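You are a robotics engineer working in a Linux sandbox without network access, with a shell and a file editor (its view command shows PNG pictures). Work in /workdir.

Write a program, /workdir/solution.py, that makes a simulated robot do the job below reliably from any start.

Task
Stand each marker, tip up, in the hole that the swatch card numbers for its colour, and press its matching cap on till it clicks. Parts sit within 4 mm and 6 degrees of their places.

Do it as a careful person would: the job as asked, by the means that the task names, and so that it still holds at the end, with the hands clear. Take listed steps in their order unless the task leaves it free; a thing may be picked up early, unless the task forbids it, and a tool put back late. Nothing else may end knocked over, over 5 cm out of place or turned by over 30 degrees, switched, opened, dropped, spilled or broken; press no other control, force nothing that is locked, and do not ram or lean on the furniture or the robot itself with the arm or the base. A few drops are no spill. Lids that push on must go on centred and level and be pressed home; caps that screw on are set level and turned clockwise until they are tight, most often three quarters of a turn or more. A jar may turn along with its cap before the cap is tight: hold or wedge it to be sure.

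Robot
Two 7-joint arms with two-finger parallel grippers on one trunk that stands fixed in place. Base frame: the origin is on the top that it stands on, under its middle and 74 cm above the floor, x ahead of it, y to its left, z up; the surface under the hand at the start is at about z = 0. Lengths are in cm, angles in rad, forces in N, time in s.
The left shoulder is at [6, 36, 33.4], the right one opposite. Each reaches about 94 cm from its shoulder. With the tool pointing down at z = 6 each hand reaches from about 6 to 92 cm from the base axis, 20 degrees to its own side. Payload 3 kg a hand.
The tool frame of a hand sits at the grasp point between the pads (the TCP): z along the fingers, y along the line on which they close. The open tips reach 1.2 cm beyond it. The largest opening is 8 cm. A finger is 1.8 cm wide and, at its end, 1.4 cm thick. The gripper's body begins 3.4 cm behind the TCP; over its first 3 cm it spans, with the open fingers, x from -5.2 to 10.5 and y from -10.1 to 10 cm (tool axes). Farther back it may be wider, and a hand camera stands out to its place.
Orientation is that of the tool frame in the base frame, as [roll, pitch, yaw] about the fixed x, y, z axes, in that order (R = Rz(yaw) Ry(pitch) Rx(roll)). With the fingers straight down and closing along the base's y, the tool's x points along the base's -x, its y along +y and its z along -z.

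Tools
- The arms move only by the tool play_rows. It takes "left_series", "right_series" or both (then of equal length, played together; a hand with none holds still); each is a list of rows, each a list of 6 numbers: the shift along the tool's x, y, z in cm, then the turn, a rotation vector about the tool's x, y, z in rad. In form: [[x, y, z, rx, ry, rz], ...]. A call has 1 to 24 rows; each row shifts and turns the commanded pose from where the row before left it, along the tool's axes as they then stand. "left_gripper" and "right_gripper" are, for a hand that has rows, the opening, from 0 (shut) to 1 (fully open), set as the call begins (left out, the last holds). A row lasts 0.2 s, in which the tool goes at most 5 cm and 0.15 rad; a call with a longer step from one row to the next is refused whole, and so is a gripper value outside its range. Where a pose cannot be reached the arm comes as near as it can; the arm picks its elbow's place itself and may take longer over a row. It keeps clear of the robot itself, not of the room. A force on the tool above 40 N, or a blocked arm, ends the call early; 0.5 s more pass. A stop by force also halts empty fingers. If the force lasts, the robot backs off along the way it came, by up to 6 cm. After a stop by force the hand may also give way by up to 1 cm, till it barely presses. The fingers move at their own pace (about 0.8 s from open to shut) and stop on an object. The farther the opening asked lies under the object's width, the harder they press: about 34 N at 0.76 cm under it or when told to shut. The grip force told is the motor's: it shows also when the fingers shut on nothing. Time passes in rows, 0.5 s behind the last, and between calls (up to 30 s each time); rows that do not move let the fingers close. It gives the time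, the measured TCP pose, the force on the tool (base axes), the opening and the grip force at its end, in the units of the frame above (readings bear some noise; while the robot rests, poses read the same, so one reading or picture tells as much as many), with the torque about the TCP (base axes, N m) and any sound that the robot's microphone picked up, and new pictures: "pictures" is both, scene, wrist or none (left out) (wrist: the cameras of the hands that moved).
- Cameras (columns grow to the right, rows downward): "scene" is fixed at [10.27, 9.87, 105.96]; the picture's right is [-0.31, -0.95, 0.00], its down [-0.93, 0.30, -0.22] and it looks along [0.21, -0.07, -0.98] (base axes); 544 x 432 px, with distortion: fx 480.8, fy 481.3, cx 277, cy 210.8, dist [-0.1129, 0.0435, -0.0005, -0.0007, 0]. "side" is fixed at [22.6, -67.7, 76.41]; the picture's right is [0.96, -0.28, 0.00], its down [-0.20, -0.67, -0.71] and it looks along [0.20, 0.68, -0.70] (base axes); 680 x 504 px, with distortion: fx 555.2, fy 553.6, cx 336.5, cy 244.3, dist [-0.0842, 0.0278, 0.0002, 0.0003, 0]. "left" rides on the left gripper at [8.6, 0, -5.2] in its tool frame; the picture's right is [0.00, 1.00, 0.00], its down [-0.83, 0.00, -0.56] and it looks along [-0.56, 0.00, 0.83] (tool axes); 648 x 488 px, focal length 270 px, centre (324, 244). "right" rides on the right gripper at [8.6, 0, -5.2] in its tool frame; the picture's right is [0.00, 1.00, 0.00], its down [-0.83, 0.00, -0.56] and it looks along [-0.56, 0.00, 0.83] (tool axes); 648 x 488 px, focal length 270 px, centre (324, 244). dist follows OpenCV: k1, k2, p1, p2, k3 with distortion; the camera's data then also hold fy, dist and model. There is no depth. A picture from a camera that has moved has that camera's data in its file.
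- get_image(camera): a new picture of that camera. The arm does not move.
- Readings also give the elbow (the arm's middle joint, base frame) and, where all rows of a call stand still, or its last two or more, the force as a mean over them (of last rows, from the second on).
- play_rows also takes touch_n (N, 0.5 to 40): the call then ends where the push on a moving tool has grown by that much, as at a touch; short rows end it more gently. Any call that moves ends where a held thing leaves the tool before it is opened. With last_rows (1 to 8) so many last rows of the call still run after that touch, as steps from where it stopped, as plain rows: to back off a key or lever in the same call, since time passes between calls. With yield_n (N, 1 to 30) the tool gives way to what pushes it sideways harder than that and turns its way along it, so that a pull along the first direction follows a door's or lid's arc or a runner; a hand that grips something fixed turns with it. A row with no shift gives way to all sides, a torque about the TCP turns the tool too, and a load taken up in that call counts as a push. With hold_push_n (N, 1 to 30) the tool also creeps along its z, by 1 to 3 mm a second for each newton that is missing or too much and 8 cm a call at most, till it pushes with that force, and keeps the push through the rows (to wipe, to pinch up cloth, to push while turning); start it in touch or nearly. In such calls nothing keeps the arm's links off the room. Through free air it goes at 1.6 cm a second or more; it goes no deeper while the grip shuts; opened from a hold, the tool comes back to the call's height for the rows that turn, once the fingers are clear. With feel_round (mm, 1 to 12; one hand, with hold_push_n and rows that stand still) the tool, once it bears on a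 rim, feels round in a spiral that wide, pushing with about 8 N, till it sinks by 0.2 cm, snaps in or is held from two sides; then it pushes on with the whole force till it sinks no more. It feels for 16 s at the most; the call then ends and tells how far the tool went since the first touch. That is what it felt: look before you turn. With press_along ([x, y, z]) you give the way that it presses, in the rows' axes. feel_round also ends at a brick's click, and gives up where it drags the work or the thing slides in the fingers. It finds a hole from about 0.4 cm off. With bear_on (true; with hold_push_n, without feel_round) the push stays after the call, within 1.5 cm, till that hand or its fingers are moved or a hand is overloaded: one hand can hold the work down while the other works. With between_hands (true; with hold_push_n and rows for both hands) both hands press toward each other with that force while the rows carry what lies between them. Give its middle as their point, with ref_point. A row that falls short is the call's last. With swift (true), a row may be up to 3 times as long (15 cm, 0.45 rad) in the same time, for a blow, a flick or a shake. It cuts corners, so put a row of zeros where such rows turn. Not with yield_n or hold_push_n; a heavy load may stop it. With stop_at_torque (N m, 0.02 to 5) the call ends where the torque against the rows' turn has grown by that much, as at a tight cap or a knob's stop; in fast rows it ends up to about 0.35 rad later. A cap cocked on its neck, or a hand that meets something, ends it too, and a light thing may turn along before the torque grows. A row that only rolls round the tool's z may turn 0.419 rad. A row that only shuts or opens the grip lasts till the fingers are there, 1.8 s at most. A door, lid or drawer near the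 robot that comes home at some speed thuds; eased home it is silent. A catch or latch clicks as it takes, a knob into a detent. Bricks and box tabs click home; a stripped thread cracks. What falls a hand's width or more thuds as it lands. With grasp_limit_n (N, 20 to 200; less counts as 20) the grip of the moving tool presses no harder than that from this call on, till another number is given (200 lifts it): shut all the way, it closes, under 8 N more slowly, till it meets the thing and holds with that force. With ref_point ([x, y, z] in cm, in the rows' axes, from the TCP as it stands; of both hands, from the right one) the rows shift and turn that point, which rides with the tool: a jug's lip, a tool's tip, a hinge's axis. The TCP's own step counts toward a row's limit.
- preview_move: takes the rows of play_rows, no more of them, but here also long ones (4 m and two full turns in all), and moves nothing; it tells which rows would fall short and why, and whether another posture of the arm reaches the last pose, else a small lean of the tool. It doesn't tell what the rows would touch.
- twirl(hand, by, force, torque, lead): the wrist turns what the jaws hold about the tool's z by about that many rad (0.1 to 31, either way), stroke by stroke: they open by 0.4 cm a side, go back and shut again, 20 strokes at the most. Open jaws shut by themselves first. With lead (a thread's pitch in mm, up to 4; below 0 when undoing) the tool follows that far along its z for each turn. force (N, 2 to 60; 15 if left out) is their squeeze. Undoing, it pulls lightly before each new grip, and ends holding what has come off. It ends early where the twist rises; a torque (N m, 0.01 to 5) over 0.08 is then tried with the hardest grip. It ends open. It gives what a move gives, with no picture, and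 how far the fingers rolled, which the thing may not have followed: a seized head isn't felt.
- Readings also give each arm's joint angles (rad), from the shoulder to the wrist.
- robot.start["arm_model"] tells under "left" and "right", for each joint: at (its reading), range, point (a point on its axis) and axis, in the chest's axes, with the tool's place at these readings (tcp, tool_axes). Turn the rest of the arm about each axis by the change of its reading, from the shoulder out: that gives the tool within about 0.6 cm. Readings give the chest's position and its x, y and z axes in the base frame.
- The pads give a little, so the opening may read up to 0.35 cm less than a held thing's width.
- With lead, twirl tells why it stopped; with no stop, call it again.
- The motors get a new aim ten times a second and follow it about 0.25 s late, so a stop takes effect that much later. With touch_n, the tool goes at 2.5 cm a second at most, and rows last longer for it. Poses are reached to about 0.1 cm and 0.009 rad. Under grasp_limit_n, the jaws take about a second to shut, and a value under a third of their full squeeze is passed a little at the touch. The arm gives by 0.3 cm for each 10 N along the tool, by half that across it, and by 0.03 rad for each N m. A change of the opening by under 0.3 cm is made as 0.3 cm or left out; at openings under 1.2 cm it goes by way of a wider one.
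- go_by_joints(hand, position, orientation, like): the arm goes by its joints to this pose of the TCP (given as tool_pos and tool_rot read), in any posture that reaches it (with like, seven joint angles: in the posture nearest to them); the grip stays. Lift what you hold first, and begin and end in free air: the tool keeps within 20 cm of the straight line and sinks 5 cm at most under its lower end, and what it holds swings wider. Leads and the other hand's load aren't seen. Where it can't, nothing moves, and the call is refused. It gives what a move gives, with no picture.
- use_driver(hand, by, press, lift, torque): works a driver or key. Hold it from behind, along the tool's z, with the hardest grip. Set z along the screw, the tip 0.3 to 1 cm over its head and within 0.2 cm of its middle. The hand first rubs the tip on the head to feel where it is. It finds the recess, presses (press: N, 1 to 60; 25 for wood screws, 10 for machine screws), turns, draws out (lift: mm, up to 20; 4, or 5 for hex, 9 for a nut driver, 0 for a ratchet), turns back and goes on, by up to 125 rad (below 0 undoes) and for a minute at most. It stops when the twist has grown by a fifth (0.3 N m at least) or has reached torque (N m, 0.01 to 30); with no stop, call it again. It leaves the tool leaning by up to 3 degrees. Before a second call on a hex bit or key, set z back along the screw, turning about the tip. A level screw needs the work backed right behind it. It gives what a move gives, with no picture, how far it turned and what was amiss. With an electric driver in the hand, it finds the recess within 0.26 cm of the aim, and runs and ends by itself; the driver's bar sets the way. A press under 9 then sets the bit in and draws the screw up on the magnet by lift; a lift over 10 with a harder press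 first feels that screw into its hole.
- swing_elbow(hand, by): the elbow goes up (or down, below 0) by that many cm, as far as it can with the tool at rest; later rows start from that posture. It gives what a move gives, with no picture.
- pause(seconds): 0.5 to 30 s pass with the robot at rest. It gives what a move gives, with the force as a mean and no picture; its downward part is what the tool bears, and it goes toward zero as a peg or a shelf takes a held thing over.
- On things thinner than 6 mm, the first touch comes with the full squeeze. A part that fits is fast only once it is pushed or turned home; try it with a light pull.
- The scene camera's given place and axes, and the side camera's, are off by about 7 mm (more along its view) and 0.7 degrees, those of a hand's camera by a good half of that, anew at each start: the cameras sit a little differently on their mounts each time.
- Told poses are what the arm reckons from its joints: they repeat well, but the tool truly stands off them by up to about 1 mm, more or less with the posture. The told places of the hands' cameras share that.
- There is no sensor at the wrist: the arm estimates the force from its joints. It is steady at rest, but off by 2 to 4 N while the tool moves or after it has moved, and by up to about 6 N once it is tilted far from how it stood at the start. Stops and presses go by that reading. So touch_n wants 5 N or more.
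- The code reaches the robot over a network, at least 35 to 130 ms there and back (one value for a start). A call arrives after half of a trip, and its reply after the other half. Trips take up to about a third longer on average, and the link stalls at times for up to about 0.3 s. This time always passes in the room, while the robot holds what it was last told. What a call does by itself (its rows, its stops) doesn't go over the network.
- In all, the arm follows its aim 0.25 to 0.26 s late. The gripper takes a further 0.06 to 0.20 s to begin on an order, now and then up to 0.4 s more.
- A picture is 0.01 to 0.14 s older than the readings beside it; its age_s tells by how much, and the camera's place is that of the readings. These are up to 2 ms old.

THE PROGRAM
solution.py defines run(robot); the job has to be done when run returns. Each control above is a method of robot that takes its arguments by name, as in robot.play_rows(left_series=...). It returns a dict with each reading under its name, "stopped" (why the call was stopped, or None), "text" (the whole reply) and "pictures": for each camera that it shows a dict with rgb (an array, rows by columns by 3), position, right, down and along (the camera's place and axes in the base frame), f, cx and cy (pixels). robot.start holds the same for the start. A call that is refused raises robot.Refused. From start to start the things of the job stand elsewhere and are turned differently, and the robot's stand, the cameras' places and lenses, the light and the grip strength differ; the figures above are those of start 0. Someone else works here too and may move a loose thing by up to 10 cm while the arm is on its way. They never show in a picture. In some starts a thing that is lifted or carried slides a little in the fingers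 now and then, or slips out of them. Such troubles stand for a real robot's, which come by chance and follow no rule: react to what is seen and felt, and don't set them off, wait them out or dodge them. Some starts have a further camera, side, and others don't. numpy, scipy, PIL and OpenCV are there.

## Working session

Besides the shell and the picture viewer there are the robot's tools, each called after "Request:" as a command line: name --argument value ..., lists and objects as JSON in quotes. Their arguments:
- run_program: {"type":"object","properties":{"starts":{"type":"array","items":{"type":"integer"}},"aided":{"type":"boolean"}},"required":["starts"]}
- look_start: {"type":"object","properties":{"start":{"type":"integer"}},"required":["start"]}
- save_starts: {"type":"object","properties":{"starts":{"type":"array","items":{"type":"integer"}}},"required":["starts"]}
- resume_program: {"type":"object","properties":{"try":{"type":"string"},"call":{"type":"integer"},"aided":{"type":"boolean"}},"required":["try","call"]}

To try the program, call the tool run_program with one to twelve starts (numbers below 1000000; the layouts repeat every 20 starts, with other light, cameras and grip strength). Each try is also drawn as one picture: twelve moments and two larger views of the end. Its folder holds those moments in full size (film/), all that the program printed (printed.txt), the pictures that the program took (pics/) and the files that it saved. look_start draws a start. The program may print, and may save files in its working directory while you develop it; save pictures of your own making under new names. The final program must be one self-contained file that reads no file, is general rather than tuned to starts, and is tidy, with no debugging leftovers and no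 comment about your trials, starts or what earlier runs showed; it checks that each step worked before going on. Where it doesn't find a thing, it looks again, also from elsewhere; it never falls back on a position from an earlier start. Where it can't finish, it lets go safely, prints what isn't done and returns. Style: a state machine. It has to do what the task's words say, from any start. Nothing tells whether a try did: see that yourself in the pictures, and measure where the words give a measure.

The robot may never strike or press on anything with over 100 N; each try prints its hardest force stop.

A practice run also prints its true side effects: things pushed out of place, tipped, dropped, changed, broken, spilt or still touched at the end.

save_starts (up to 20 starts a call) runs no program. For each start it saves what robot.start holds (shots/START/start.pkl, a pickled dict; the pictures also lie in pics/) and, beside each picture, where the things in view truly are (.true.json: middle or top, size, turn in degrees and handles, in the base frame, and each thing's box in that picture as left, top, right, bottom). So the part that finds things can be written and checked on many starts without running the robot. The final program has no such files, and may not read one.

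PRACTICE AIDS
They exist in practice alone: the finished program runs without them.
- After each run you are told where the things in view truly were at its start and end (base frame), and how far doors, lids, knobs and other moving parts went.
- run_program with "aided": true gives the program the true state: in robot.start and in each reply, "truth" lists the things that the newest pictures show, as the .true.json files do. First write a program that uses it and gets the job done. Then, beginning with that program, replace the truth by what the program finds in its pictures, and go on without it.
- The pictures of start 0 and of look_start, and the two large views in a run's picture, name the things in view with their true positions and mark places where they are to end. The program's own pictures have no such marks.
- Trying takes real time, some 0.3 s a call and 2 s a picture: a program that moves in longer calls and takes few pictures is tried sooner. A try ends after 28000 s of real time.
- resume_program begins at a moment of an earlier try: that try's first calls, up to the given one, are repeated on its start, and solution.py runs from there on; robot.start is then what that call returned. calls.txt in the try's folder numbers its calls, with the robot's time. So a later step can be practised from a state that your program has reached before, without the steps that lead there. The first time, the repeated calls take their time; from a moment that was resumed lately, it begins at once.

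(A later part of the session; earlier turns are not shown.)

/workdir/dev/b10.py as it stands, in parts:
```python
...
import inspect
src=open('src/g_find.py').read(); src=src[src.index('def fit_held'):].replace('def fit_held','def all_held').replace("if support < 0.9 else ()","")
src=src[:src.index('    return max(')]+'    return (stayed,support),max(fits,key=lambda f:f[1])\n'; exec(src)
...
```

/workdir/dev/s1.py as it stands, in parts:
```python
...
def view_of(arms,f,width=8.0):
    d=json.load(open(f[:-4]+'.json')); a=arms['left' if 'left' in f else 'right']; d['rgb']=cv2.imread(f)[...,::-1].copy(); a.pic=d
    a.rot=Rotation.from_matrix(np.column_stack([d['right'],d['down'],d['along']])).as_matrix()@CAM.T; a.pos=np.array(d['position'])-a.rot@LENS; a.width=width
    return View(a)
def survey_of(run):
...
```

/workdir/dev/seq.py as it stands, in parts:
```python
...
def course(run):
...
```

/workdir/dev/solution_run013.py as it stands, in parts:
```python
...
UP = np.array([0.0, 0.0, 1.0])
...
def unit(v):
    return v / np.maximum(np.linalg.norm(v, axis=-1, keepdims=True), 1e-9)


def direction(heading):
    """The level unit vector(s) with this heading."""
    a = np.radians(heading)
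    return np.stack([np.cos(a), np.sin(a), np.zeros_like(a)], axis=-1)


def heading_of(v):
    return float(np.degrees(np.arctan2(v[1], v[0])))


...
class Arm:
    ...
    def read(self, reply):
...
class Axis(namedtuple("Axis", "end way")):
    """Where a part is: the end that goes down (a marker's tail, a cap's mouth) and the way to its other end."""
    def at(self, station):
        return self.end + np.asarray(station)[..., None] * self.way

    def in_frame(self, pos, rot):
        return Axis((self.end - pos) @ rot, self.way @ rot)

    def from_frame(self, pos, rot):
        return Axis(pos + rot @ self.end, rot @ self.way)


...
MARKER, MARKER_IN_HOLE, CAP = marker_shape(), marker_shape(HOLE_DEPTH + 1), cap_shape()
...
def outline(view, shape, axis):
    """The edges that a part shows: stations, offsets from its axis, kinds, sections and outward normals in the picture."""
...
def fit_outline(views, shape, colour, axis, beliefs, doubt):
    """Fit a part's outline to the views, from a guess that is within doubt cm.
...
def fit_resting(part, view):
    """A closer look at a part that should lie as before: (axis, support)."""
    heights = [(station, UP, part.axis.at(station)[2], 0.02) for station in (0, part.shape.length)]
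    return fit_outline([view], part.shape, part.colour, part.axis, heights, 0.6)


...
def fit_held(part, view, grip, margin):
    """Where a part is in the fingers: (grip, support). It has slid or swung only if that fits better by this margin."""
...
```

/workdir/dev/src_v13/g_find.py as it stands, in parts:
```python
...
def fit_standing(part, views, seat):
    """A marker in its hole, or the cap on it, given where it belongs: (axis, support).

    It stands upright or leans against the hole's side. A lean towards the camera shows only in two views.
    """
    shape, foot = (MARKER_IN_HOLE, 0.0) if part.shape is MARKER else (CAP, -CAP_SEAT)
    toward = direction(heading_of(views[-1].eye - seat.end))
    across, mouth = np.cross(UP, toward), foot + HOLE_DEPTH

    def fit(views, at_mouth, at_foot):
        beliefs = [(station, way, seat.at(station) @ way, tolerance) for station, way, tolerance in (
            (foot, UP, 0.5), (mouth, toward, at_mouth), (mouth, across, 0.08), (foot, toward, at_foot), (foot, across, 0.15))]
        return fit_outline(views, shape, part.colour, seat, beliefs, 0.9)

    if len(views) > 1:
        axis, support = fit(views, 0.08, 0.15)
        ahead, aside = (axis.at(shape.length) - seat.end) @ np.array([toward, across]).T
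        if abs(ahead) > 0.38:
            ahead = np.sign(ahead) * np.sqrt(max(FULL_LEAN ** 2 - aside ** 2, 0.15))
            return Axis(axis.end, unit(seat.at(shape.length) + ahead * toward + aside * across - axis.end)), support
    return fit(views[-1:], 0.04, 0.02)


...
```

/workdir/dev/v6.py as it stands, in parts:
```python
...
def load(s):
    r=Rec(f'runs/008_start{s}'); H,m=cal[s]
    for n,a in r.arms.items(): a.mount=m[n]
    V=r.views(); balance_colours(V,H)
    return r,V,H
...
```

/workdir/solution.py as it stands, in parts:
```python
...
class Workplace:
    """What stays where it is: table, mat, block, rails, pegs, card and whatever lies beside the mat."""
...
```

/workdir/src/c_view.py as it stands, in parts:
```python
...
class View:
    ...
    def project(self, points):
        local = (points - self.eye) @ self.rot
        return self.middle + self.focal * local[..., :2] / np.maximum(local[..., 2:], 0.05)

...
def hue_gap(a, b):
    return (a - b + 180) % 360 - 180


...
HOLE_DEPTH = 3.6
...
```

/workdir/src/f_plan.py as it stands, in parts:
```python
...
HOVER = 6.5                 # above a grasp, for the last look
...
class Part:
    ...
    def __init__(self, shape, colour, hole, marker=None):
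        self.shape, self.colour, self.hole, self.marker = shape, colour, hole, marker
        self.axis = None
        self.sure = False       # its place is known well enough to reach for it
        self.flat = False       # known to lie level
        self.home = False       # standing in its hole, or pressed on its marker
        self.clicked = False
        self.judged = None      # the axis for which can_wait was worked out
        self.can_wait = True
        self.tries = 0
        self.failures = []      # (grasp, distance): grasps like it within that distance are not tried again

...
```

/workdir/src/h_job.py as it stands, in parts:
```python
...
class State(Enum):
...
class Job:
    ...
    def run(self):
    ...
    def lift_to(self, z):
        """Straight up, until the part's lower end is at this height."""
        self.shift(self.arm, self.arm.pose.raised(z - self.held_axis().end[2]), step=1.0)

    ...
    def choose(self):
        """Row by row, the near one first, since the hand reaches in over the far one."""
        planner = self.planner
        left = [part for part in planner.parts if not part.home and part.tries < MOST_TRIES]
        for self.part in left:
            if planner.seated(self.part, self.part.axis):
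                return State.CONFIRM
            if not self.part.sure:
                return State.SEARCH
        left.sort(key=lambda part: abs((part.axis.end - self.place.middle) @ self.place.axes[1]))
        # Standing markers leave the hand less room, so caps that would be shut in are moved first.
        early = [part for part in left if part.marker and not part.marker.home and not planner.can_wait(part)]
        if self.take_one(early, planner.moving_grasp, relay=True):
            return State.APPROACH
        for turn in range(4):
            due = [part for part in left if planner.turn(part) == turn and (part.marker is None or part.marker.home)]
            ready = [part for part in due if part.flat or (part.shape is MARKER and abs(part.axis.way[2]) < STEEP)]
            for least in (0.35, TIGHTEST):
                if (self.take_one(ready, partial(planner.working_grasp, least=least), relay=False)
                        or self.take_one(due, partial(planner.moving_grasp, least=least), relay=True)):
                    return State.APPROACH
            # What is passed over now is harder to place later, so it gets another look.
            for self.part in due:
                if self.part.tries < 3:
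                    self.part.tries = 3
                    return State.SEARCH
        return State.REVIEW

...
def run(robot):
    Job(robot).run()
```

```bash
cd /workdir && python3 dev/seq.py 013_start{60,62,65,69,71,73,74,75} && python3 - <<'E'
import cv2,numpy as np,glob
def mont(run,names,cols=5,sc=0.6):
    ims=[]
    for n in names:
        im=cv2.imread(glob.glob(f'/workdir/runs/{run}/pics/{n}_*.png')[0]); cv2.putText(im,run[-2:]+' '+n,(5,30),0,1,(0,255,255),2); ims.append(cv2.resize(im,None,fx=sc,fy=sc,interpolation=cv2.INTER_AREA))
    return ims
import sys; sys.path.insert(0,'/workdir/dev'); from seq import course
o=course('013_start68'); a=[n.split('_')[0] for k,c,n,p in o if 201<=int(n.split('_')[0])<=299]; b=[n.split('_')[0] for k,c,n,p in o if 402<=int(n.split('_')[0])<=477]
print(a,b)
ims=mont('013_start68',a[:10]+b[:10],sc=0.55)
while len(ims)%5: ims.append(ims[0]*0)
cv2.imwrite('/workdir/dev/m1.png',np.vstack([np.hstack(ims[i:i+5]) for i in range(0,len(ims),5)]))
E
```

```text
start60  S080lsss A113l(35,15). A142r(35,-21). A172l(33,24). A199r(33,-29). A227l(42,22). A254r(49,-28) S265rs A270r(46,-31). A297r(46,-27). A321r(44,12) A338r(48,-29). A363r(35,-16). A388l(35,19). A413r(33,-25). A439l(33,29)lll8 A469r(44,-5). A492r(47,-18) A505r(50,-30). A529r(47,-22) A545r(45,-11). A572l(47,22) A586l(40,21)lll10 B615l
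start62  S090lsss A128l(30,15). A156r(30,-20). A184l(28,24). A211r(28,-30). A241l(42,6). A269r(42,-24). A298l(38,31). A323l(46,30) A337l(43,31). A367r(30,-16). A393l(30,20). A418r(28,-25). A443l(28,29). A469r(41,-5) A483r(35,21). A505r(41,-15) A520r(39,-8). A550l(35,12) A568l(45,29). A592l(45,19) A607l(45,29). B633l
start65  S094lsss A128l(30,20). A159r(30,-15). A186l(28,29). A214r(28,-24). A238r(44,11). A263r(36,-5) S272rs A280r(36,-7). A308r(43,21) A329l(39,15). A357l(47,-11) A374l(40,14). A404r(30,-11). A429l(30,25). A456r(28,-20). A482l(28,34). A505l(42,28)lll10 A533l(45,36). A558l(45,2) A578r(39,-6). A601r(45,-17) A614r(35,-17). B641l
start69  S094lsss A122r(47,7) A146l(30,15). A173r(30,-21). A201l(28,24). A229r(28,-30). A255r(43,-5). A278r(45,0) A294r(36,-22). A322r(43,18) A346l(40,10). A371l(47,31) A388l(43,30). A417r(30,-16). A444l(30,20). A468r(28,-25). A493l(28,29). A517l(40,4) A519l(40,5). A544r(44,-29)lll8 A572l(43,23) A585l(35,22). A611l(47,16) A632r(39,-11)lll8 B660l
start71  S081lsssss A120l(52,-7) A138l(35,15). A165r(35,-20). A193l(33,24). A221r(33,-30). A249l(48,1). A277r(41,-18) S286rs A291r(41,-18). A320l(41,31). A345l(50,27) A360l(44,7). A388r(35,-16). A415l(35,20). A439r(33,-25). A465l(33,29). A491r(50,-11) A511l(44,9) S521ls A529l(49,4) A548r(40,-21). A575r(51,20) A598l(44,7). A622l(48,22). A648r(49,-30) A663r(48,-29). B690l
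start73  S087lsss A120l(30,10). A148r(30,-25). A177l(28,19). A205r(28,-34). A231r(38,-13). A257r(44,-10) A271r(39,-7). A300l(42,2) A317l(39,3). A340l(30,27) A355l(45,24). A383r(30,-21). A408l(30,15). A432r(28,-30). A457l(28,24). A482r(42,-36). A510l(46,-6) A532r(39,-3). A562l(43,16) A580l(36,8). A610r(40,9) A631l(39,5) A633l(40,5). B659l
start74  S094lsss A132l(30,15). A160r(30,-20). A188l(28,24). A215r(28,-29). A245l(39,5). A272r(43,-24). A300l(47,-14) A324r(39,-4). A353l(36,18) A368l(43,29). A397r(30,-16). A424l(30,20). A448r(28,-25). A473l(28,29). A497l(41,17). A523l(45,37). A548r(43,-10) A566r(35,20). A586r(45,-17) A600r(35,-25). B628l
start75  S089lsssss A130l(30,20). A161r(30,-16). A188l(28,29). A215r(28,-25). A242l(39,36). A269r(42,-6) A283r(40,-6). A309r(43,-23) A325r(40,-6). A354l(47,42) A368l(45,34). A398r(30,-11). A424l(30,25). A451r(28,-20). A476l(28,34). A501l(35,11). A525l(42,19). A551l(44,9) A572r(35,22). A600r(41,3) A614r(39,-6)lll8 B642l
['201', '213', '215', '240', '242', '276', '280', '291', '299'] ['402', '419', '427', '429', '432', '443', '445', '448', '461', '472', '474', '477']
```

View /workdir/dev/m1.png

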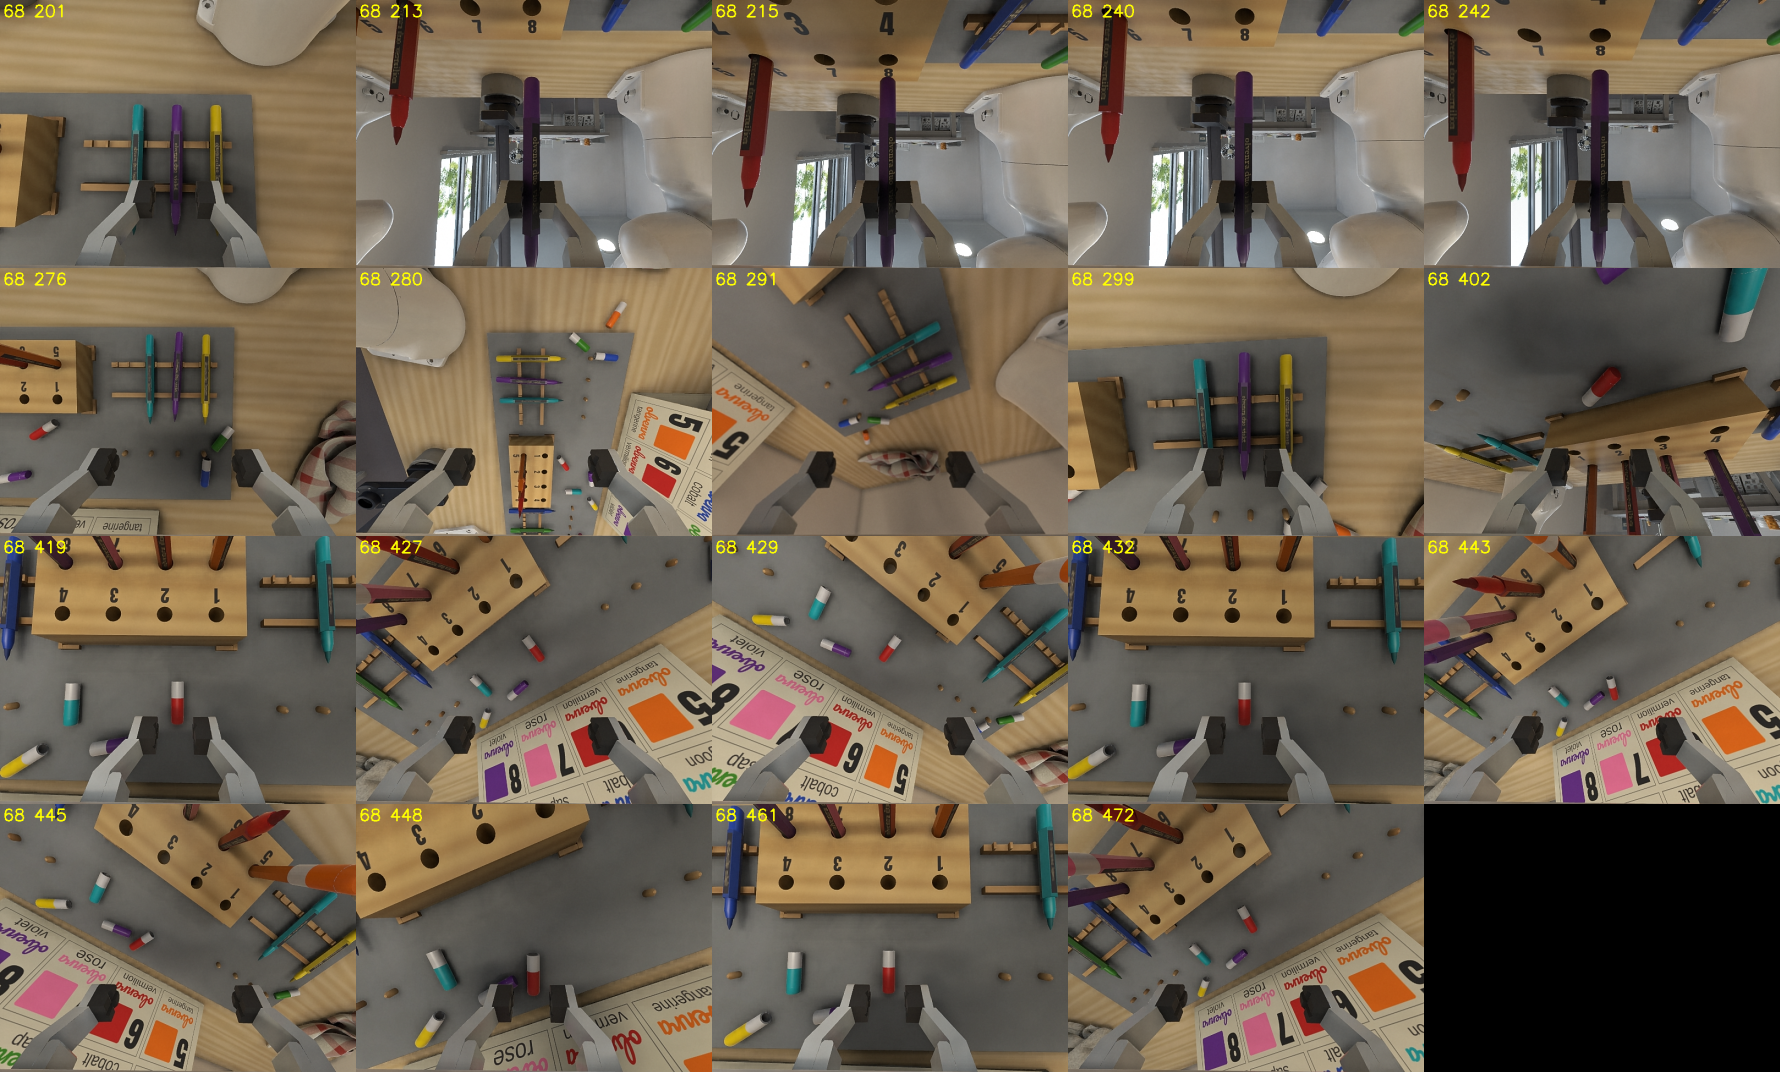

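```bash
cd /workdir && export OMP_NUM_THREADS=1 && cat > dev/s5.py <<'E'
exec(open('/workdir/dev/s1.py').read().split("if __name__")[0])
W,views,cards,M,K,lying,arms,fs=survey_of('013_start68')
p=min(M,key=lambda m:abs(hue_gap(m.colour.hue,276))); print('hole',W.holes[p.hole],'axis',p.axis, arms['left'].mount)
F={os.path.basename(f).split('_')[0]:f for f in fs}; print([k for k in F if 299<=int(k)<=326])
ims=[]
for a,ls in (('201',('213','215','240','242')),('299',[k for k in F if 299<int(k)<326][:2])):
    v=view_of(arms,F[a],2.8); p.axis,sup=fit_resting(p,v); 
    if a=='299': p.axis,sup=fit_resting(p,v)
    pos=v.tool_pos-HOVER*UP; grip=p.axis.in_frame(pos,v.tool_rot); grip=Axis(grip.end*[1,0,1],unit(grip.way*[1,0,1])); print(a,'sup',sup,'grip',grip,'pinch',-grip.end@grip.way)
    for l in ls:
        v=view_of(arms,F[l],1.2); g,s=fit_held(p,v,grip,0.1); g0,s0=fit_held(p,v,grip,2)
        ax=g.from_frame(v.tool_pos,v.tool_rot); a0=grip.from_frame(v.tool_pos,v.tool_rot)
        print('  ',l,'sup %.2f stayed %.2f'%(s,s0),'dend',g.end-grip.end,'dang %.1f'%np.degrees(np.linalg.norm(g.way-grip.way)),'end-hole',ax.end-W.holes[p.hole],'nominal',a0.end-W.holes[p.hole],'way',ax.way)
        im=np.clip(v.rgb[...,::-1]*1.6,0,255).astype(np.uint8).copy(); im=cv2.resize(im,None,fx=3,fy=3)
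        st,off,*_=outline(v,MARKER,ax)
        for q in v.project(ax.at(st)+off): cv2.circle(im,tuple(((q+.5)*3).astype(int)),1,(0,255,0),-1)
        st,off,*_=outline(v,MARKER,a0)
        for q in v.project(a0.at(st)+off): cv2.circle(im,tuple(((q+.5)*3).astype(int)),1,(0,255,255),-1)
        ims.append(im[200:1100,830:1090])
cv2.imwrite('/workdir/dev/m1.png',np.hstack(ims))
E
python3 dev/s5.py
```

```text
hole [24.74 -7.71  5.31] axis Axis(end=array([19.54, 23.99,  2.54]), way=array([ 1.,  0., -0.])) [ 0.17 -0.15 -0.1  -0.01 -0.   -0.01]
['299', '311', '313', '319', '326']
201 sup 0.9337970800352414 grip Axis(end=array([5.84, 0.  , 5.93]), way=array([-0.77, -0.  , -0.64])) pinch 8.283864945145588
   213 sup 0.65 stayed 0.65 dend [ 0.09 -0.07  0.15] dang 0.6 end-hole [-0.02 -0.01  5.84] nominal [ 0.04 -0.08  6.  ] way [ 0.   -0.01  1.  ]
   215 sup 0.44 stayed 0.44 dend [ 0.14 -0.06  0.13] dang 0.2 end-hole [0.07 0.02 1.54] nominal [ 0.07 -0.04  1.73] way [-0.01 -0.01  1.  ]
   240 sup 0.76 stayed 0.76 dend [ 0.45 -0.03  0.21] dang 0.8 end-hole [-0.13  0.03  4.35] nominal [-0.24  0.01  4.84] way [0.02 0.01 1.  ]
   242 sup 0.60 stayed 0.50 dend [ 0.74 -0.01 -0.51] dang 6.8 end-hole [ 0.02 -0.03  2.53] nominal [-0.82 -0.04  2.86] way [-0.02  0.    1.  ]
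299 sup 0.9822114582298409 grip Axis(end=array([ 7.15, -0.  ,  4.41]), way=array([-0.9 ,  0.  , -0.44])) pinch 8.36516571213258
   311 sup 0.71 stayed 0.71 dend [ 0.08 -0.04 -0.01] dang 0.1 end-hole [-0.01  0.02  5.87] nominal [-0.07  0.    5.94] way [ 0. -0.  1.]
   313 sup 0.63 stayed 0.63 dend [ 0.08 -0.07 -0.01] dang 0.3 end-hole [-0.03  0.02  1.58] nominal [-0.1  -0.02  1.65] way [ 0. -0.  1.]
```

View /workdir/dev/m1.png

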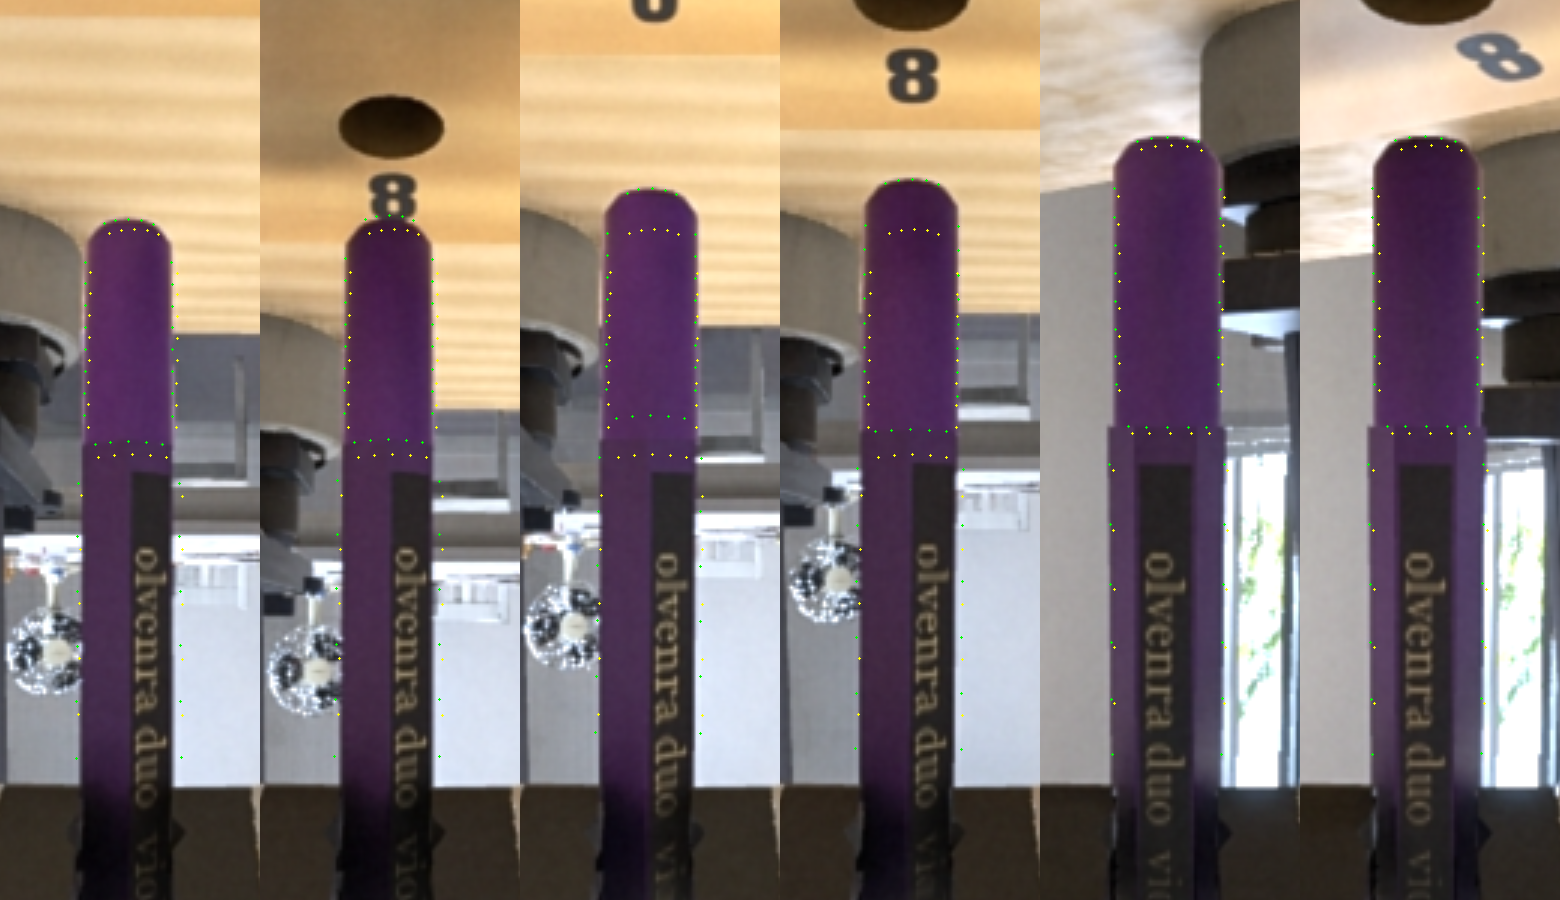

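```bash
cd /workdir && python3 - <<'E'
import sys; sys.path.insert(0,'dev'); from seq import course
import numpy as np
for run,lo,hi in (('013_start68',201,326),('013_start76',222,261),('013_start79',234,312)):
    T=[l.split() for l in open(f'runs/{run}/calls.txt')]; o=[x for x in course(run) if lo<=int(x[2].split('_')[0])<=hi]
    name={c:n for k,c,n,p in o}; pos={c:p for k,c,n,p in o}
    print(run,' '.join(('\n[%s %s]'%(name[c],pos[c].round(2)) if c in name else '%.1f'%(float(T[c-1][1])-float(T[c-2][1]))+('j' if 'joints' in T[c-1][-1] else '')) for c in range(o[0][1],o[-1][1]+1)))
E
```

```text
013_start68 
[201_left [27.84 24.03  9.87]] 1.1 3.0 1.2 1.4 2.0 5.5 1.9 1.6j 1.2 1.0 
[213_left [25.58 -7.79 19.6 ]] 1.9 
[215_left [25.56 -7.76 15.34]] 1.8 1.1 1.0 1.1 1.3 1.1 1.0 1.4 1.1 1.0 1.4 1.1 1.0 1.5 1.0 1.1 3.9 2.0 1.1 2.4 1.8 1.4 
[240_left [25.61 -7.65 18.41]] 1.6 
[242_left [25.6  -7.72 16.33]] 1.7 1.9 1.4 1.0 1.6 1.2 1.0 1.6 1.3 1.0 1.6 1.2 1.0 1.7 1.2 1.0 1.5 1.3 1.0 1.6 1.2 2.1 4.0 1.8j 3.3 1.8 3.1 1.2 1.6 1.5 1.3 
[276_left [33.77 23.99 17.55]] 1.5 3.5 
[280_left [27.03 23.06 26.78]] 4.6 1.9 1.9j 1.0 2.6 1.9j 2.5 1.4j 1.8 
[291_right [26.98 20.31 18.55]] 5.1 4.0 2.0j 1.0 3.2 1.9j 2.2 
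[299_left [27.45 23.85  9.87]] 1.1 3.1 1.2 1.4 2.4 4.7 1.7j 3.3 1.3 1.0 
[311_left [25.44 -8.13 19.61]] 1.9 
[313_left [25.41 -8.15 15.33]] 1.5 4.4 1.4 1.6 
[319_left [25.33 -8.16 16.19]] 2.1 5.2 1.1j 3.4 1.7j 2.3 
[326_right [ 28.02 -29.55  10.08]]
013_start76 
[222_left [40.49  3.13  9.19]] 1.1 3.0 1.2 1.7 1.9 3.6 1.0 
[231_left [25.59 -7.63 25.24]] 1.4 
[233_left [25.58 -7.67 21.01]] 1.5 2.6 1.6 2.8 3.0 2.0 1.4 
[241_left [24.67 -7.68 25.12]] 1.3 
[244_left [24.63 -7.68 21.45]] 1.7 2.5 1.1 1.0 1.3 1.1 1.0 1.8 1.4 2.8 1.4 1.5 
[257_left [25.72 -7.74 20.16]] 4.2 1.4 
[261_left [44.22  6.85  9.27]]
013_start79 
[234_right [49.95  6.85  9.35]] 1.1 3.0 1.2 1.4 1.9 3.7 1.0 
[242_right [ 30.8  -12.64  24.64]] 1.5 
[244_right [ 30.74 -12.6   20.48]] 1.4 2.3 1.0 1.0 1.5 1.0 1.0 1.8 1.6 2.7 3.5 2.2 1.4 
[259_right [ 29.76 -12.52  24.58]] 1.6 
[261_right [ 29.9  -12.58  19.88]] 1.5 2.8 1.0 3.3 2.4 2.0 1.4 
[270_right [ 30.95 -12.69  23.56]] 1.8 
[272_right [ 30.99 -12.74  18.12]] 1.4 2.5 1.1 1.2 1.6 1.6 4.0 0.8 2.4 1.3 4.7 1.7j 2.6 1.8 3.2 1.4 1.7 
[292_right [43.11 -4.08  8.15]] 2.4 3.1 1.8j 1.2 3.4 1.3j 1.3 
[300_left [36.22 -2.89 25.14]] 5.8 1.6 
[304_left [44.35 -4.32  9.23]] 1.5 2.2 
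[307_left [43.66 -4.6  18.37]] 2.9 
[309_left [43.64 -4.06 18.32]] 2.9 1.4 
[312_left [45.62 -4.34  9.27]]
```

```bash
cd /workdir && python3 - <<'E'
import cv2,numpy as np,glob
def crop(run,n):
    im=cv2.imread(glob.glob(f'/workdir/runs/{run}/pics/{n}_*.png')[0])[20:440,234:414]; im=cv2.resize(np.clip(im*1.3,0,255).astype(np.uint8),None,fx=1.7,fy=1.7); cv2.putText(im,run[-2:]+' '+n,(5,25),0,.8,(0,255,255),2); return im
a=[crop('013_start76',n) for n in '222 231 233 241 244 257'.split()]; b=[crop('013_start79',n) for n in '242 244 259 261 270 272'.split()]
cv2.imwrite('/workdir/dev/m1.png',np.vstack([np.hstack(a),np.hstack(b)]))
E
```

```text
(no output)
```

View /workdir/dev/m1.png

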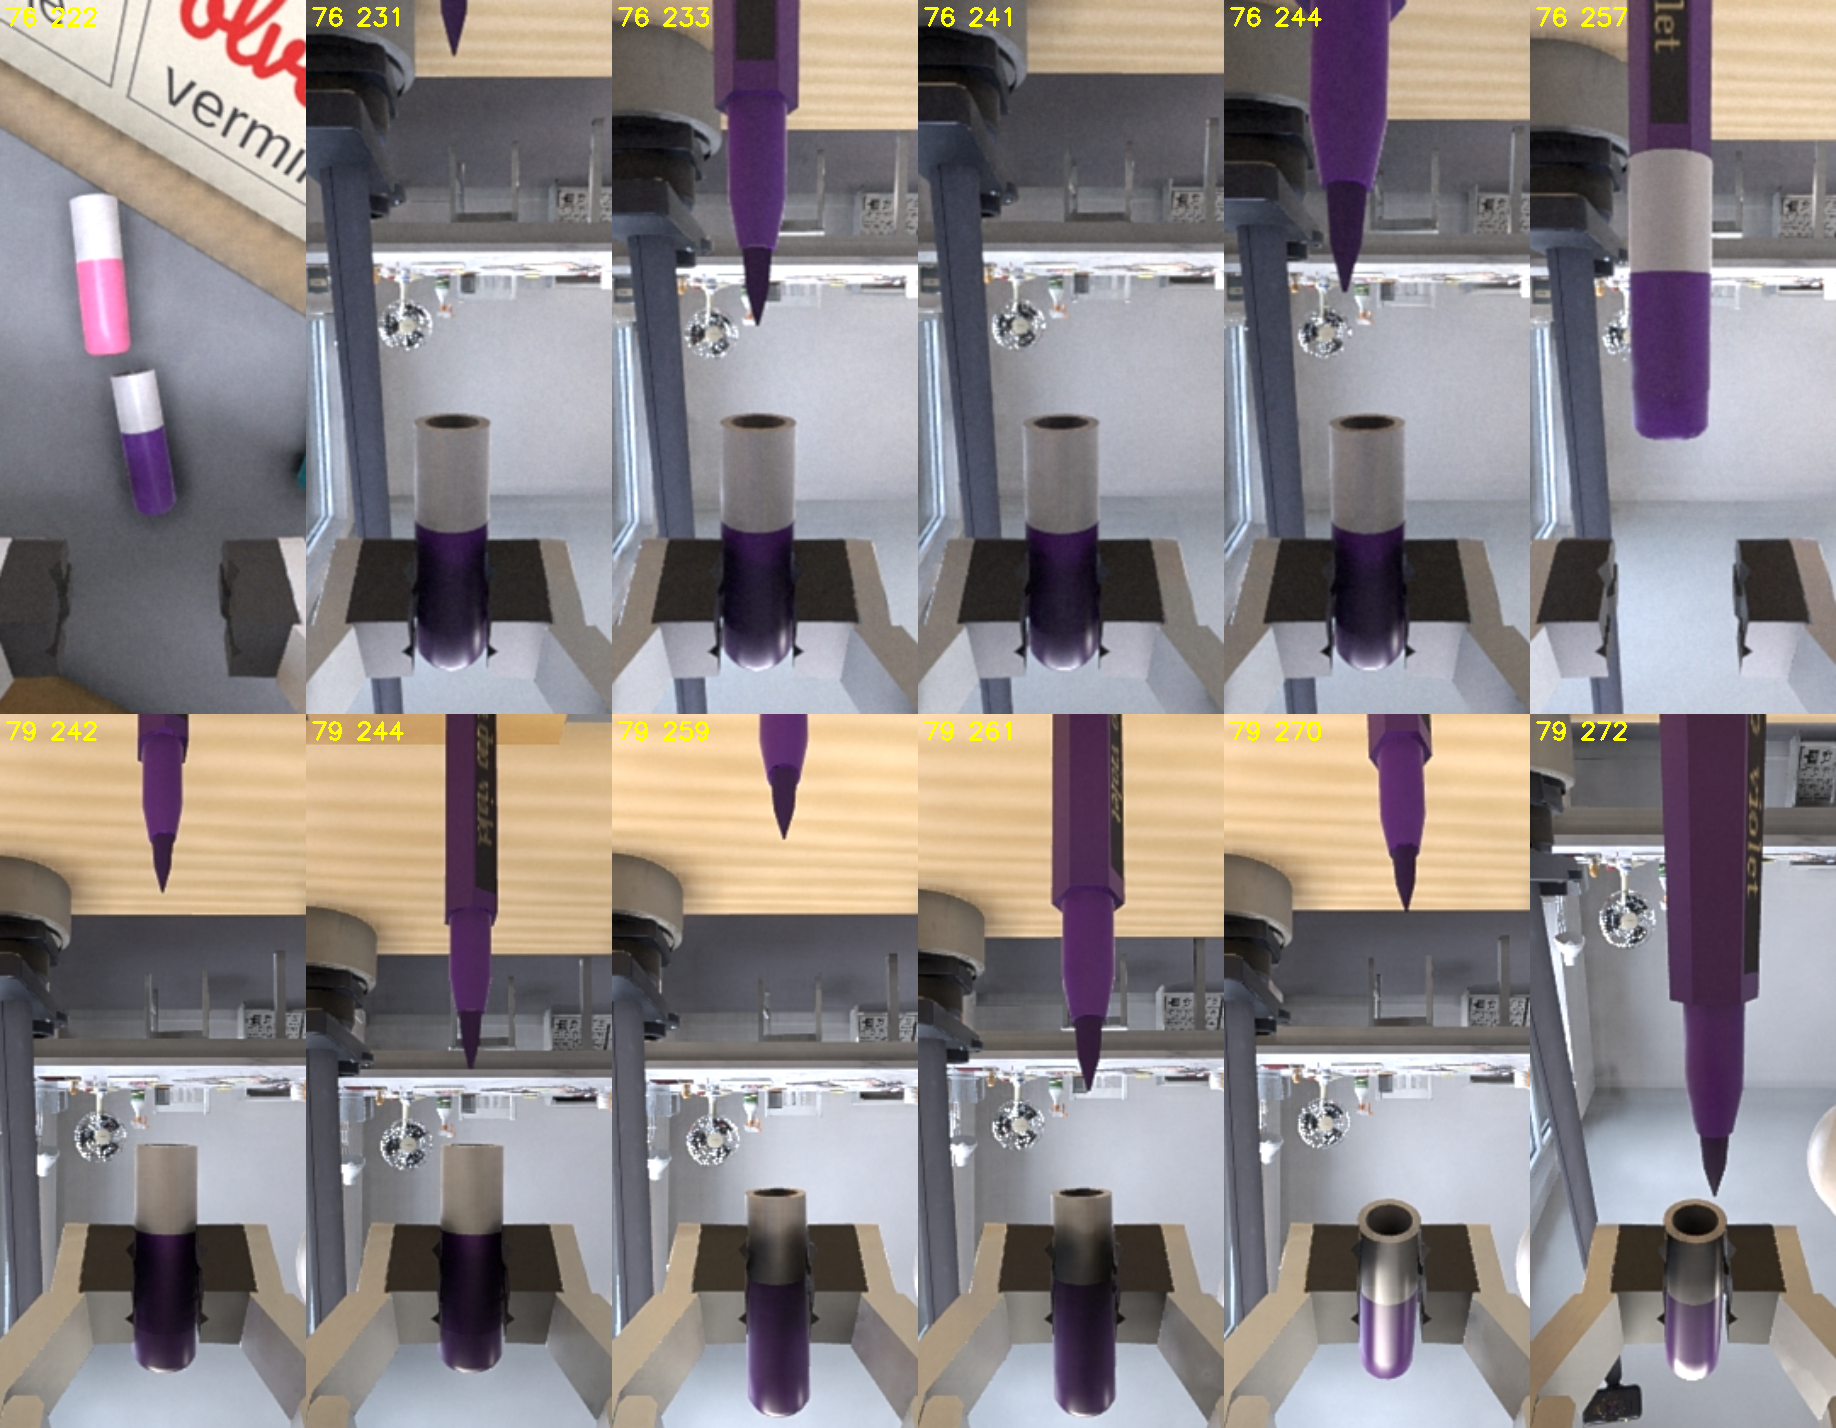

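```bash
cd /workdir && export OMP_NUM_THREADS=1 && cat > dev/s6.py <<'E'
exec(open('/workdir/dev/s1.py').read().split("if __name__")[0])
sys.path.insert(0,'/workdir/dev'); from seq import course
def presses(run):
    W,views,cards,M,K,lying,arms,fs=survey_of(run); o=course(run); d=f'/workdir/runs/{run}/pics/'
    for i in range(len(o)-2):
        a,b,c=o[i:i+3]
        if a[0]==b[0]==c[0]=='L' and b[1]-a[1]<=3 and a[3][2]>22.5 and a[3][2]-b[3][2]>3:
            vs=[view_of(arms,d+x[2]+'.png',1.3) for x in (a,b)]
            m=min(M,key=lambda m:np.linalg.norm((W.holes[m.hole]-b[3]+[.9,0,0])[:2]))
            yield m,Axis(W.holes[m.hole]-HOLE_DEPTH*UP,UP),vs,a,b,c
def lean2(m,seat,views):
    toward=direction(heading_of(views[-1].eye-seat.end)); across=np.cross(UP,toward)
    B=[(s,w,seat.at(s)@w,t) for s,w,t in((0,UP,.5),(3.6,toward,.08),(3.6,across,.08),(0,toward,.15),(0,across,.15))]
    ax,sup=fit_outline(views,MARKER_IN_HOLE,m.colour,seat,B,0.9)
    return (ax.at(14.3)-seat.at(14.3))@np.array([toward,across,UP]).T,sup
if __name__=='__main__':
  for run in sys.argv[1:]:
    s=''
    for m,seat,vs,a,b,c in presses(run):
        l,sup=lean2(m,seat,vs); n=len(outline(vs[0],MARKER_IN_HOLE,seat)[0])
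        s+=' %s%.2f/%.2f/%.2f n%d%s;'%('*' if abs(l[0])>.3 else '',*l,n,' [%s h%.0f calls %d dx %.1f]'%(a[2][:3],m.colour.hue,c[1]-b[1],c[3][0]-b[3][0]) if abs(l[0])>.3 or c[1]-b[1]>8 else '')
    print(run[4:],s,flush=True)
E
(python3 dev/s6.py 013_start{67,60,62,65,68,69} > dev/s1a.txt 2>&1 & python3 dev/s6.py 013_start{71,73,74,75,76,79} > dev/s1b.txt 2>&1; wait; cat dev/s1a.txt dev/s1b.txt)
```

```text
start67  0.08/0.05/0.06 n25; 0.04/-0.05/0.08 n32; -0.09/-0.04/0.03 n19; -0.07/-0.09/0.07 n25; -0.08/0.02/0.05 n34; 0.03/-0.01/0.07 n34; -0.21/-0.03/0.02 n19;
start60  -0.12/0.01/0.09 n19; -0.16/0.06/0.03 n25; 0.12/0.03/0.10 n23; -0.12/-0.07/0.00 n23; -0.07/0.01/0.04 n31; -0.01/-0.02/0.01 n40; -0.22/0.00/-0.02 n32; 0.13/0.05/0.09 n32 [598 h228 calls 10 dx 0.1];
start62  0.13/0.03/0.05 n21; -0.12/0.12/0.05 n17; 0.07/-0.01/0.06 n25; -0.11/0.05/0.01 n36; -0.15/-0.04/0.02 n34; -0.02/-0.00/0.01 n34; -0.11/0.01/-0.00 n36; -0.12/0.03/-0.00 n36;
start65  -0.12/0.11/-0.02 n13; -0.25/0.07/-0.06 n31; 0.03/0.06/0.03 n25; 0.04/-0.01/0.03 n25; 0.17/0.03/0.04 n34 [516 h109 calls 10 dx 0.1]; 0.03/-0.02/0.01 n42; -0.13/0.03/-0.01 n30; -0.01/0.10/0.00 n30;
start68  -0.14/0.03/-0.01 n36; -0.06/0.07/0.04 n17; -0.24/-0.07/0.05 n34; -0.25/0.02/0.02 n25; -0.13/0.05/-0.01 n36; 0.07/0.08/0.07 n23; -0.21/-0.04/0.01 n36; 0.04/0.01/0.05 n25;
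start69  -0.11/0.04/0.04 n17; -0.11/0.02/0.04 n23; -0.07/-0.02/0.11 n34; 0.05/-0.07/0.13 n34; -0.05/-0.02/0.10 n25; -0.18/0.03/0.02 n34; 0.07/0.04/0.15 n34; 0.07/-0.10/0.07 n34;
start71  -0.11/-0.06/0.10 n15; -0.03/-0.04/0.07 n25; 0.07/-0.03/0.09 n32; 0.06/-0.01/0.08 n25; -0.06/0.04/0.01 n34; -0.04/-0.07/0.13 n25; 0.10/-0.02/0.10 n19; -0.09/0.02/0.05 n34;
start73  -0.10/-0.01/0.05 n34; -0.05/0.01/0.04 n25; 0.01/0.03/0.05 n34; 0.26/0.04/0.12 n34; -0.12/0.06/0.04 n25; -0.23/-0.05/-0.00 n34; 0.03/-0.01/0.06 n34; -0.11/-0.02/0.07 n25;
start74  -0.13/0.01/0.04 n29; 0.07/-0.03/0.09 n17; -0.11/-0.06/0.02 n34; -0.02/-0.01/0.05 n29; 0.02/0.06/0.06 n15; 0.07/0.05/0.05 n30; -0.07/-0.03/0.06 n34; -0.05/0.01/0.06 n32;
start75  0.01/0.02/0.07 n25; -0.04/0.01/0.05 n23; 0.02/0.05/0.06 n23; 0.06/0.09/0.05 n33; -0.08/0.04/0.10 n38; 0.02/-0.01/0.08 n25; 0.09/0.03/0.08 n32; -0.04/0.05/-0.02 n32;
start76  *-0.44/0.03/0.06 n6 [231 h276 calls 8 dx -0.9]; *0.47/0.37/-0.10 n2 [241 h276 calls 13 dx 1.1]; 0.11/0.01/0.14 n25; -0.05/-0.08/0.07 n25; 0.07/-0.03/0.11 n25; 0.15/-0.03/0.11 n31; -0.07/0.09/0.01 n34; -0.06/-0.00/0.03 n34; -0.05/-0.05/0.01 n25;
start79  *-0.38/0.16/-0.04 n34 [242 h276 calls 14 dx -1.0]; 0.23/0.05/-0.15 n32; -0.04/0.10/0.08 n29; 0.02/0.12/0.11 n36; -0.05/-0.02/0.11 n25; -0.03/-0.04/0.02 n25; 0.16/-0.00/0.13 n36; -0.00/0.04/0.02 n32; -0.10/0.03/0.03 n32; 0.06/0.04/0.07 n36;
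```

```bash
cd /workdir && export OMP_NUM_THREADS=1 && ls runs | grep -E '^01[012]' | tr '\n' ' ' && cat > dev/s7.py <<'E'
exec(open('/workdir/dev/s6.py').read().split("if __name__")[0])
for run in sys.argv[1:]:
    log=pickle.load(open(f'/workdir/runs/{run}/log.pkl','rb')); seen=set(); s=''; ups=[]
    try: P=list(presses(run))
    except Exception as e: print(run,'skip',e); continue
    for m,seat,vs,a,b,c in P:
        l,sup=lean2(m,seat,vs); T=[t for t in log[b[1]][2].get('truth') or [] if t['name']=='broad marker']
        if not T: continue
        t=min(T,key=lambda t:np.linalg.norm(t['centre']-seat.at(7.15))); off=np.array(t['centre'])-seat.at(7.15); tilt=min(t['tilt'],180-t['tilt'])
        if tilt>1 or abs(l[0])>.3: s+=' [%s %s est %.2f/%.2f n%d true tilt %.0f off %.2f/%.2f]'%(a[2][:3],'again' if m.hole in seen else 'FIRST',*l[:2],len(outline(vs[0],MARKER_IN_HOLE,seat)[0]),tilt,*off[:2])
        else: ups.append(l[0])
        seen.add(m.hole)
    print(run,'upright n%d max %.2f'%(len(ups),np.abs(ups).max()),s,flush=True)
E
R=($(ls runs | grep -E '^012')); (timeout 570 python3 dev/s7.py ${R[@]:0:5} > dev/s1a.txt 2>&1 & timeout 570 python3 dev/s7.py ${R[@]:5} > dev/s1b.txt 2>&1; wait; echo; cat dev/s1a.txt dev/s1b.txt)
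```

```text
010_start20 010_start26 010_start39 011_start21 011_start27 011_start29 011_start31 011_start32 011_start34 011_start35 011_start37 011_start38 011_start43 011_start48 011_start56 012_start18 012_start2 012_start25 012_start31 012_start34 012_start35 012_start4 012_start56 012_start6 012_start9 
Traceback (most recent call last):
  File "/workdir/dev/s7.py", line 1, in <module>
    exec(open('/workdir/dev/s6.py').read().split("if __name__")[0])
    ~~~~^^^^^^^^^^^^^^^^^^^^^^^^^^^^^^^^^^^^^^^^^^^^^^^^^^^^^^^^^^^
  File "<string>", line 1
    exec(open('/workdir/dev/s1.py').read().split("
                                                 ^
SyntaxError: unterminated string literal (detected at line 1)
Traceback (most recent call last):
  File "/workdir/dev/s7.py", line 1, in <module>
    exec(open('/workdir/dev/s6.py').read().split("if __name__")[0])
    ~~~~^^^^^^^^^^^^^^^^^^^^^^^^^^^^^^^^^^^^^^^^^^^^^^^^^^^^^^^^^^^
  File "<string>", line 1
    exec(open('/workdir/dev/s1.py').read().split("
                                                 ^
SyntaxError: unterminated string literal (detected at line 1)
```

```bash
cd /workdir && export OMP_NUM_THREADS=1 && sed -i '1s/.*/exec(open("\/workdir\/dev\/s6.py").read().split("\\nif __name__")[0])/' dev/s7.py && head -1 dev/s7.py && R=($(ls runs | grep -E '^012')); (timeout 570 python3 dev/s7.py ${R[@]:0:5} > dev/s1a.txt 2>&1 & timeout 570 python3 dev/s7.py ${R[@]:5} > dev/s1b.txt 2>&1; wait; echo; cat dev/s1a.txt dev/s1b.txt)
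```

```text
exec(open("/workdir/dev/s6.py").read().split("\nif __name__")[0])

012_start18 upright n5 max 0.09  [365 FIRST est -0.97/-0.60 n25 true tilt 5 off -0.40/-0.18] [418 again est 0.06/-0.01 n15 true tilt 5 off -0.41/-0.00] [432 again est -0.88/0.32 n18 true tilt 5 off -0.41/0.10] [646 FIRST est -0.30/0.00 n34 true tilt 0 off -0.11/-0.01]
012_start2 upright n6 max 0.13  [258 again est 0.70/0.34 n13 true tilt 5 off 0.54/0.10] [286 again est 1.15/-0.71 n21 true tilt 6 off 0.54/-0.30]
012_start25 upright n7 max 0.11 
012_start31 upright n6 max 0.30  [536 again est -1.13/0.34 n29 true tilt 5 off -0.46/0.12] [770 FIRST est -0.34/-0.06 n32 true tilt 0 off -0.04/0.03] [859 again est 0.99/-0.10 n32 true tilt 5 off 0.55/0.00]
012_start34 upright n8 max 0.13  [337 again est -1.24/-0.02 n15 true tilt 5 off -0.50/-0.01] [755 again est -1.01/0.14 n29 true tilt 5 off -0.51/0.10]
012_start35 upright n8 max 0.13  [341 again est -1.24/-0.70 n32 true tilt 6 off -0.48/-0.29] [397 again est -1.10/0.26 n34 true tilt 5 off -0.48/0.11]
012_start4 upright n7 max 0.15  [407 again est -1.04/0.71 n25 true tilt 6 off -0.52/0.28] [683 FIRST est -0.32/-0.04 n34 true tilt 0 off -0.13/-0.11] [737 again est -0.94/0.72 n25 true tilt 6 off -0.51/0.28]
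012_start56 upright n7 max 0.14  [392 again est -1.00/-0.27 n32 true tilt 5 off -0.46/-0.13] [527 again est 0.63/-0.13 n34 true tilt 3 off 0.36/-0.03]
012_start6 upright n6 max 0.15  [438 again est -1.10/0.32 n25 true tilt 5 off -0.50/0.11] [782 FIRST est -0.55/0.09 n34 true tilt 0 off -0.08/0.11]
012_start9 upright n5 max 0.12  [357 again est 0.51/0.16 n32 true tilt 5 off 0.47/0.12] [384 again est 0.65/-0.75 n36 true tilt 6 off 0.47/-0.28] [454 again est 1.08/-0.26 n23 true tilt 5 off 0.47/-0.18]
```

```bash
cd /workdir && python3 - <<'E'
def sub(p,a,b):
    s=open(p).read(); assert s.count(a)==1,(p,a,s.count(a)); open(p,'w').write(s.replace(a,b))
sub('src/f_plan.py','''        self.clicked = False
        self.judged''','''        self.clicked = False
        self.nudged = False     # a cap has missed it, so it may well be leaning
        self.judged''')
sub('src/g_find.py','if abs(ahead) > 0.38:','if abs(ahead) > (0.38 if part.nudged else 0.7):')
sub('src/h_job.py','''                return State.CONFIRM
            self.lift_to(tip[2] + 1.6)
''','''                return State.CONFIRM
            marker.nudged = True
            self.lift_to(tip[2] + 1.6)
''')
E
cat > dev/nopegs.py <<'E'

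# ---- practice only: a map without the pegs on the right
_ww=Workplace.woodwork
def _ww2(s,views,lying):
    P=_ww(s,views,lying); o=(P-s.middle)@s.axes.T
    return P[~((np.abs(o[:,0]-12)<1)&(np.abs(o[:,1]+19.9)<1.2))]
Workplace.woodwork=_ww2
E
dev/build.sh dev && cat dev/nopegs.py >> solution.py && python3 -c "import ast;ast.parse(open('/workdir/solution.py').read())"
```

```text
2074 solution.py
```

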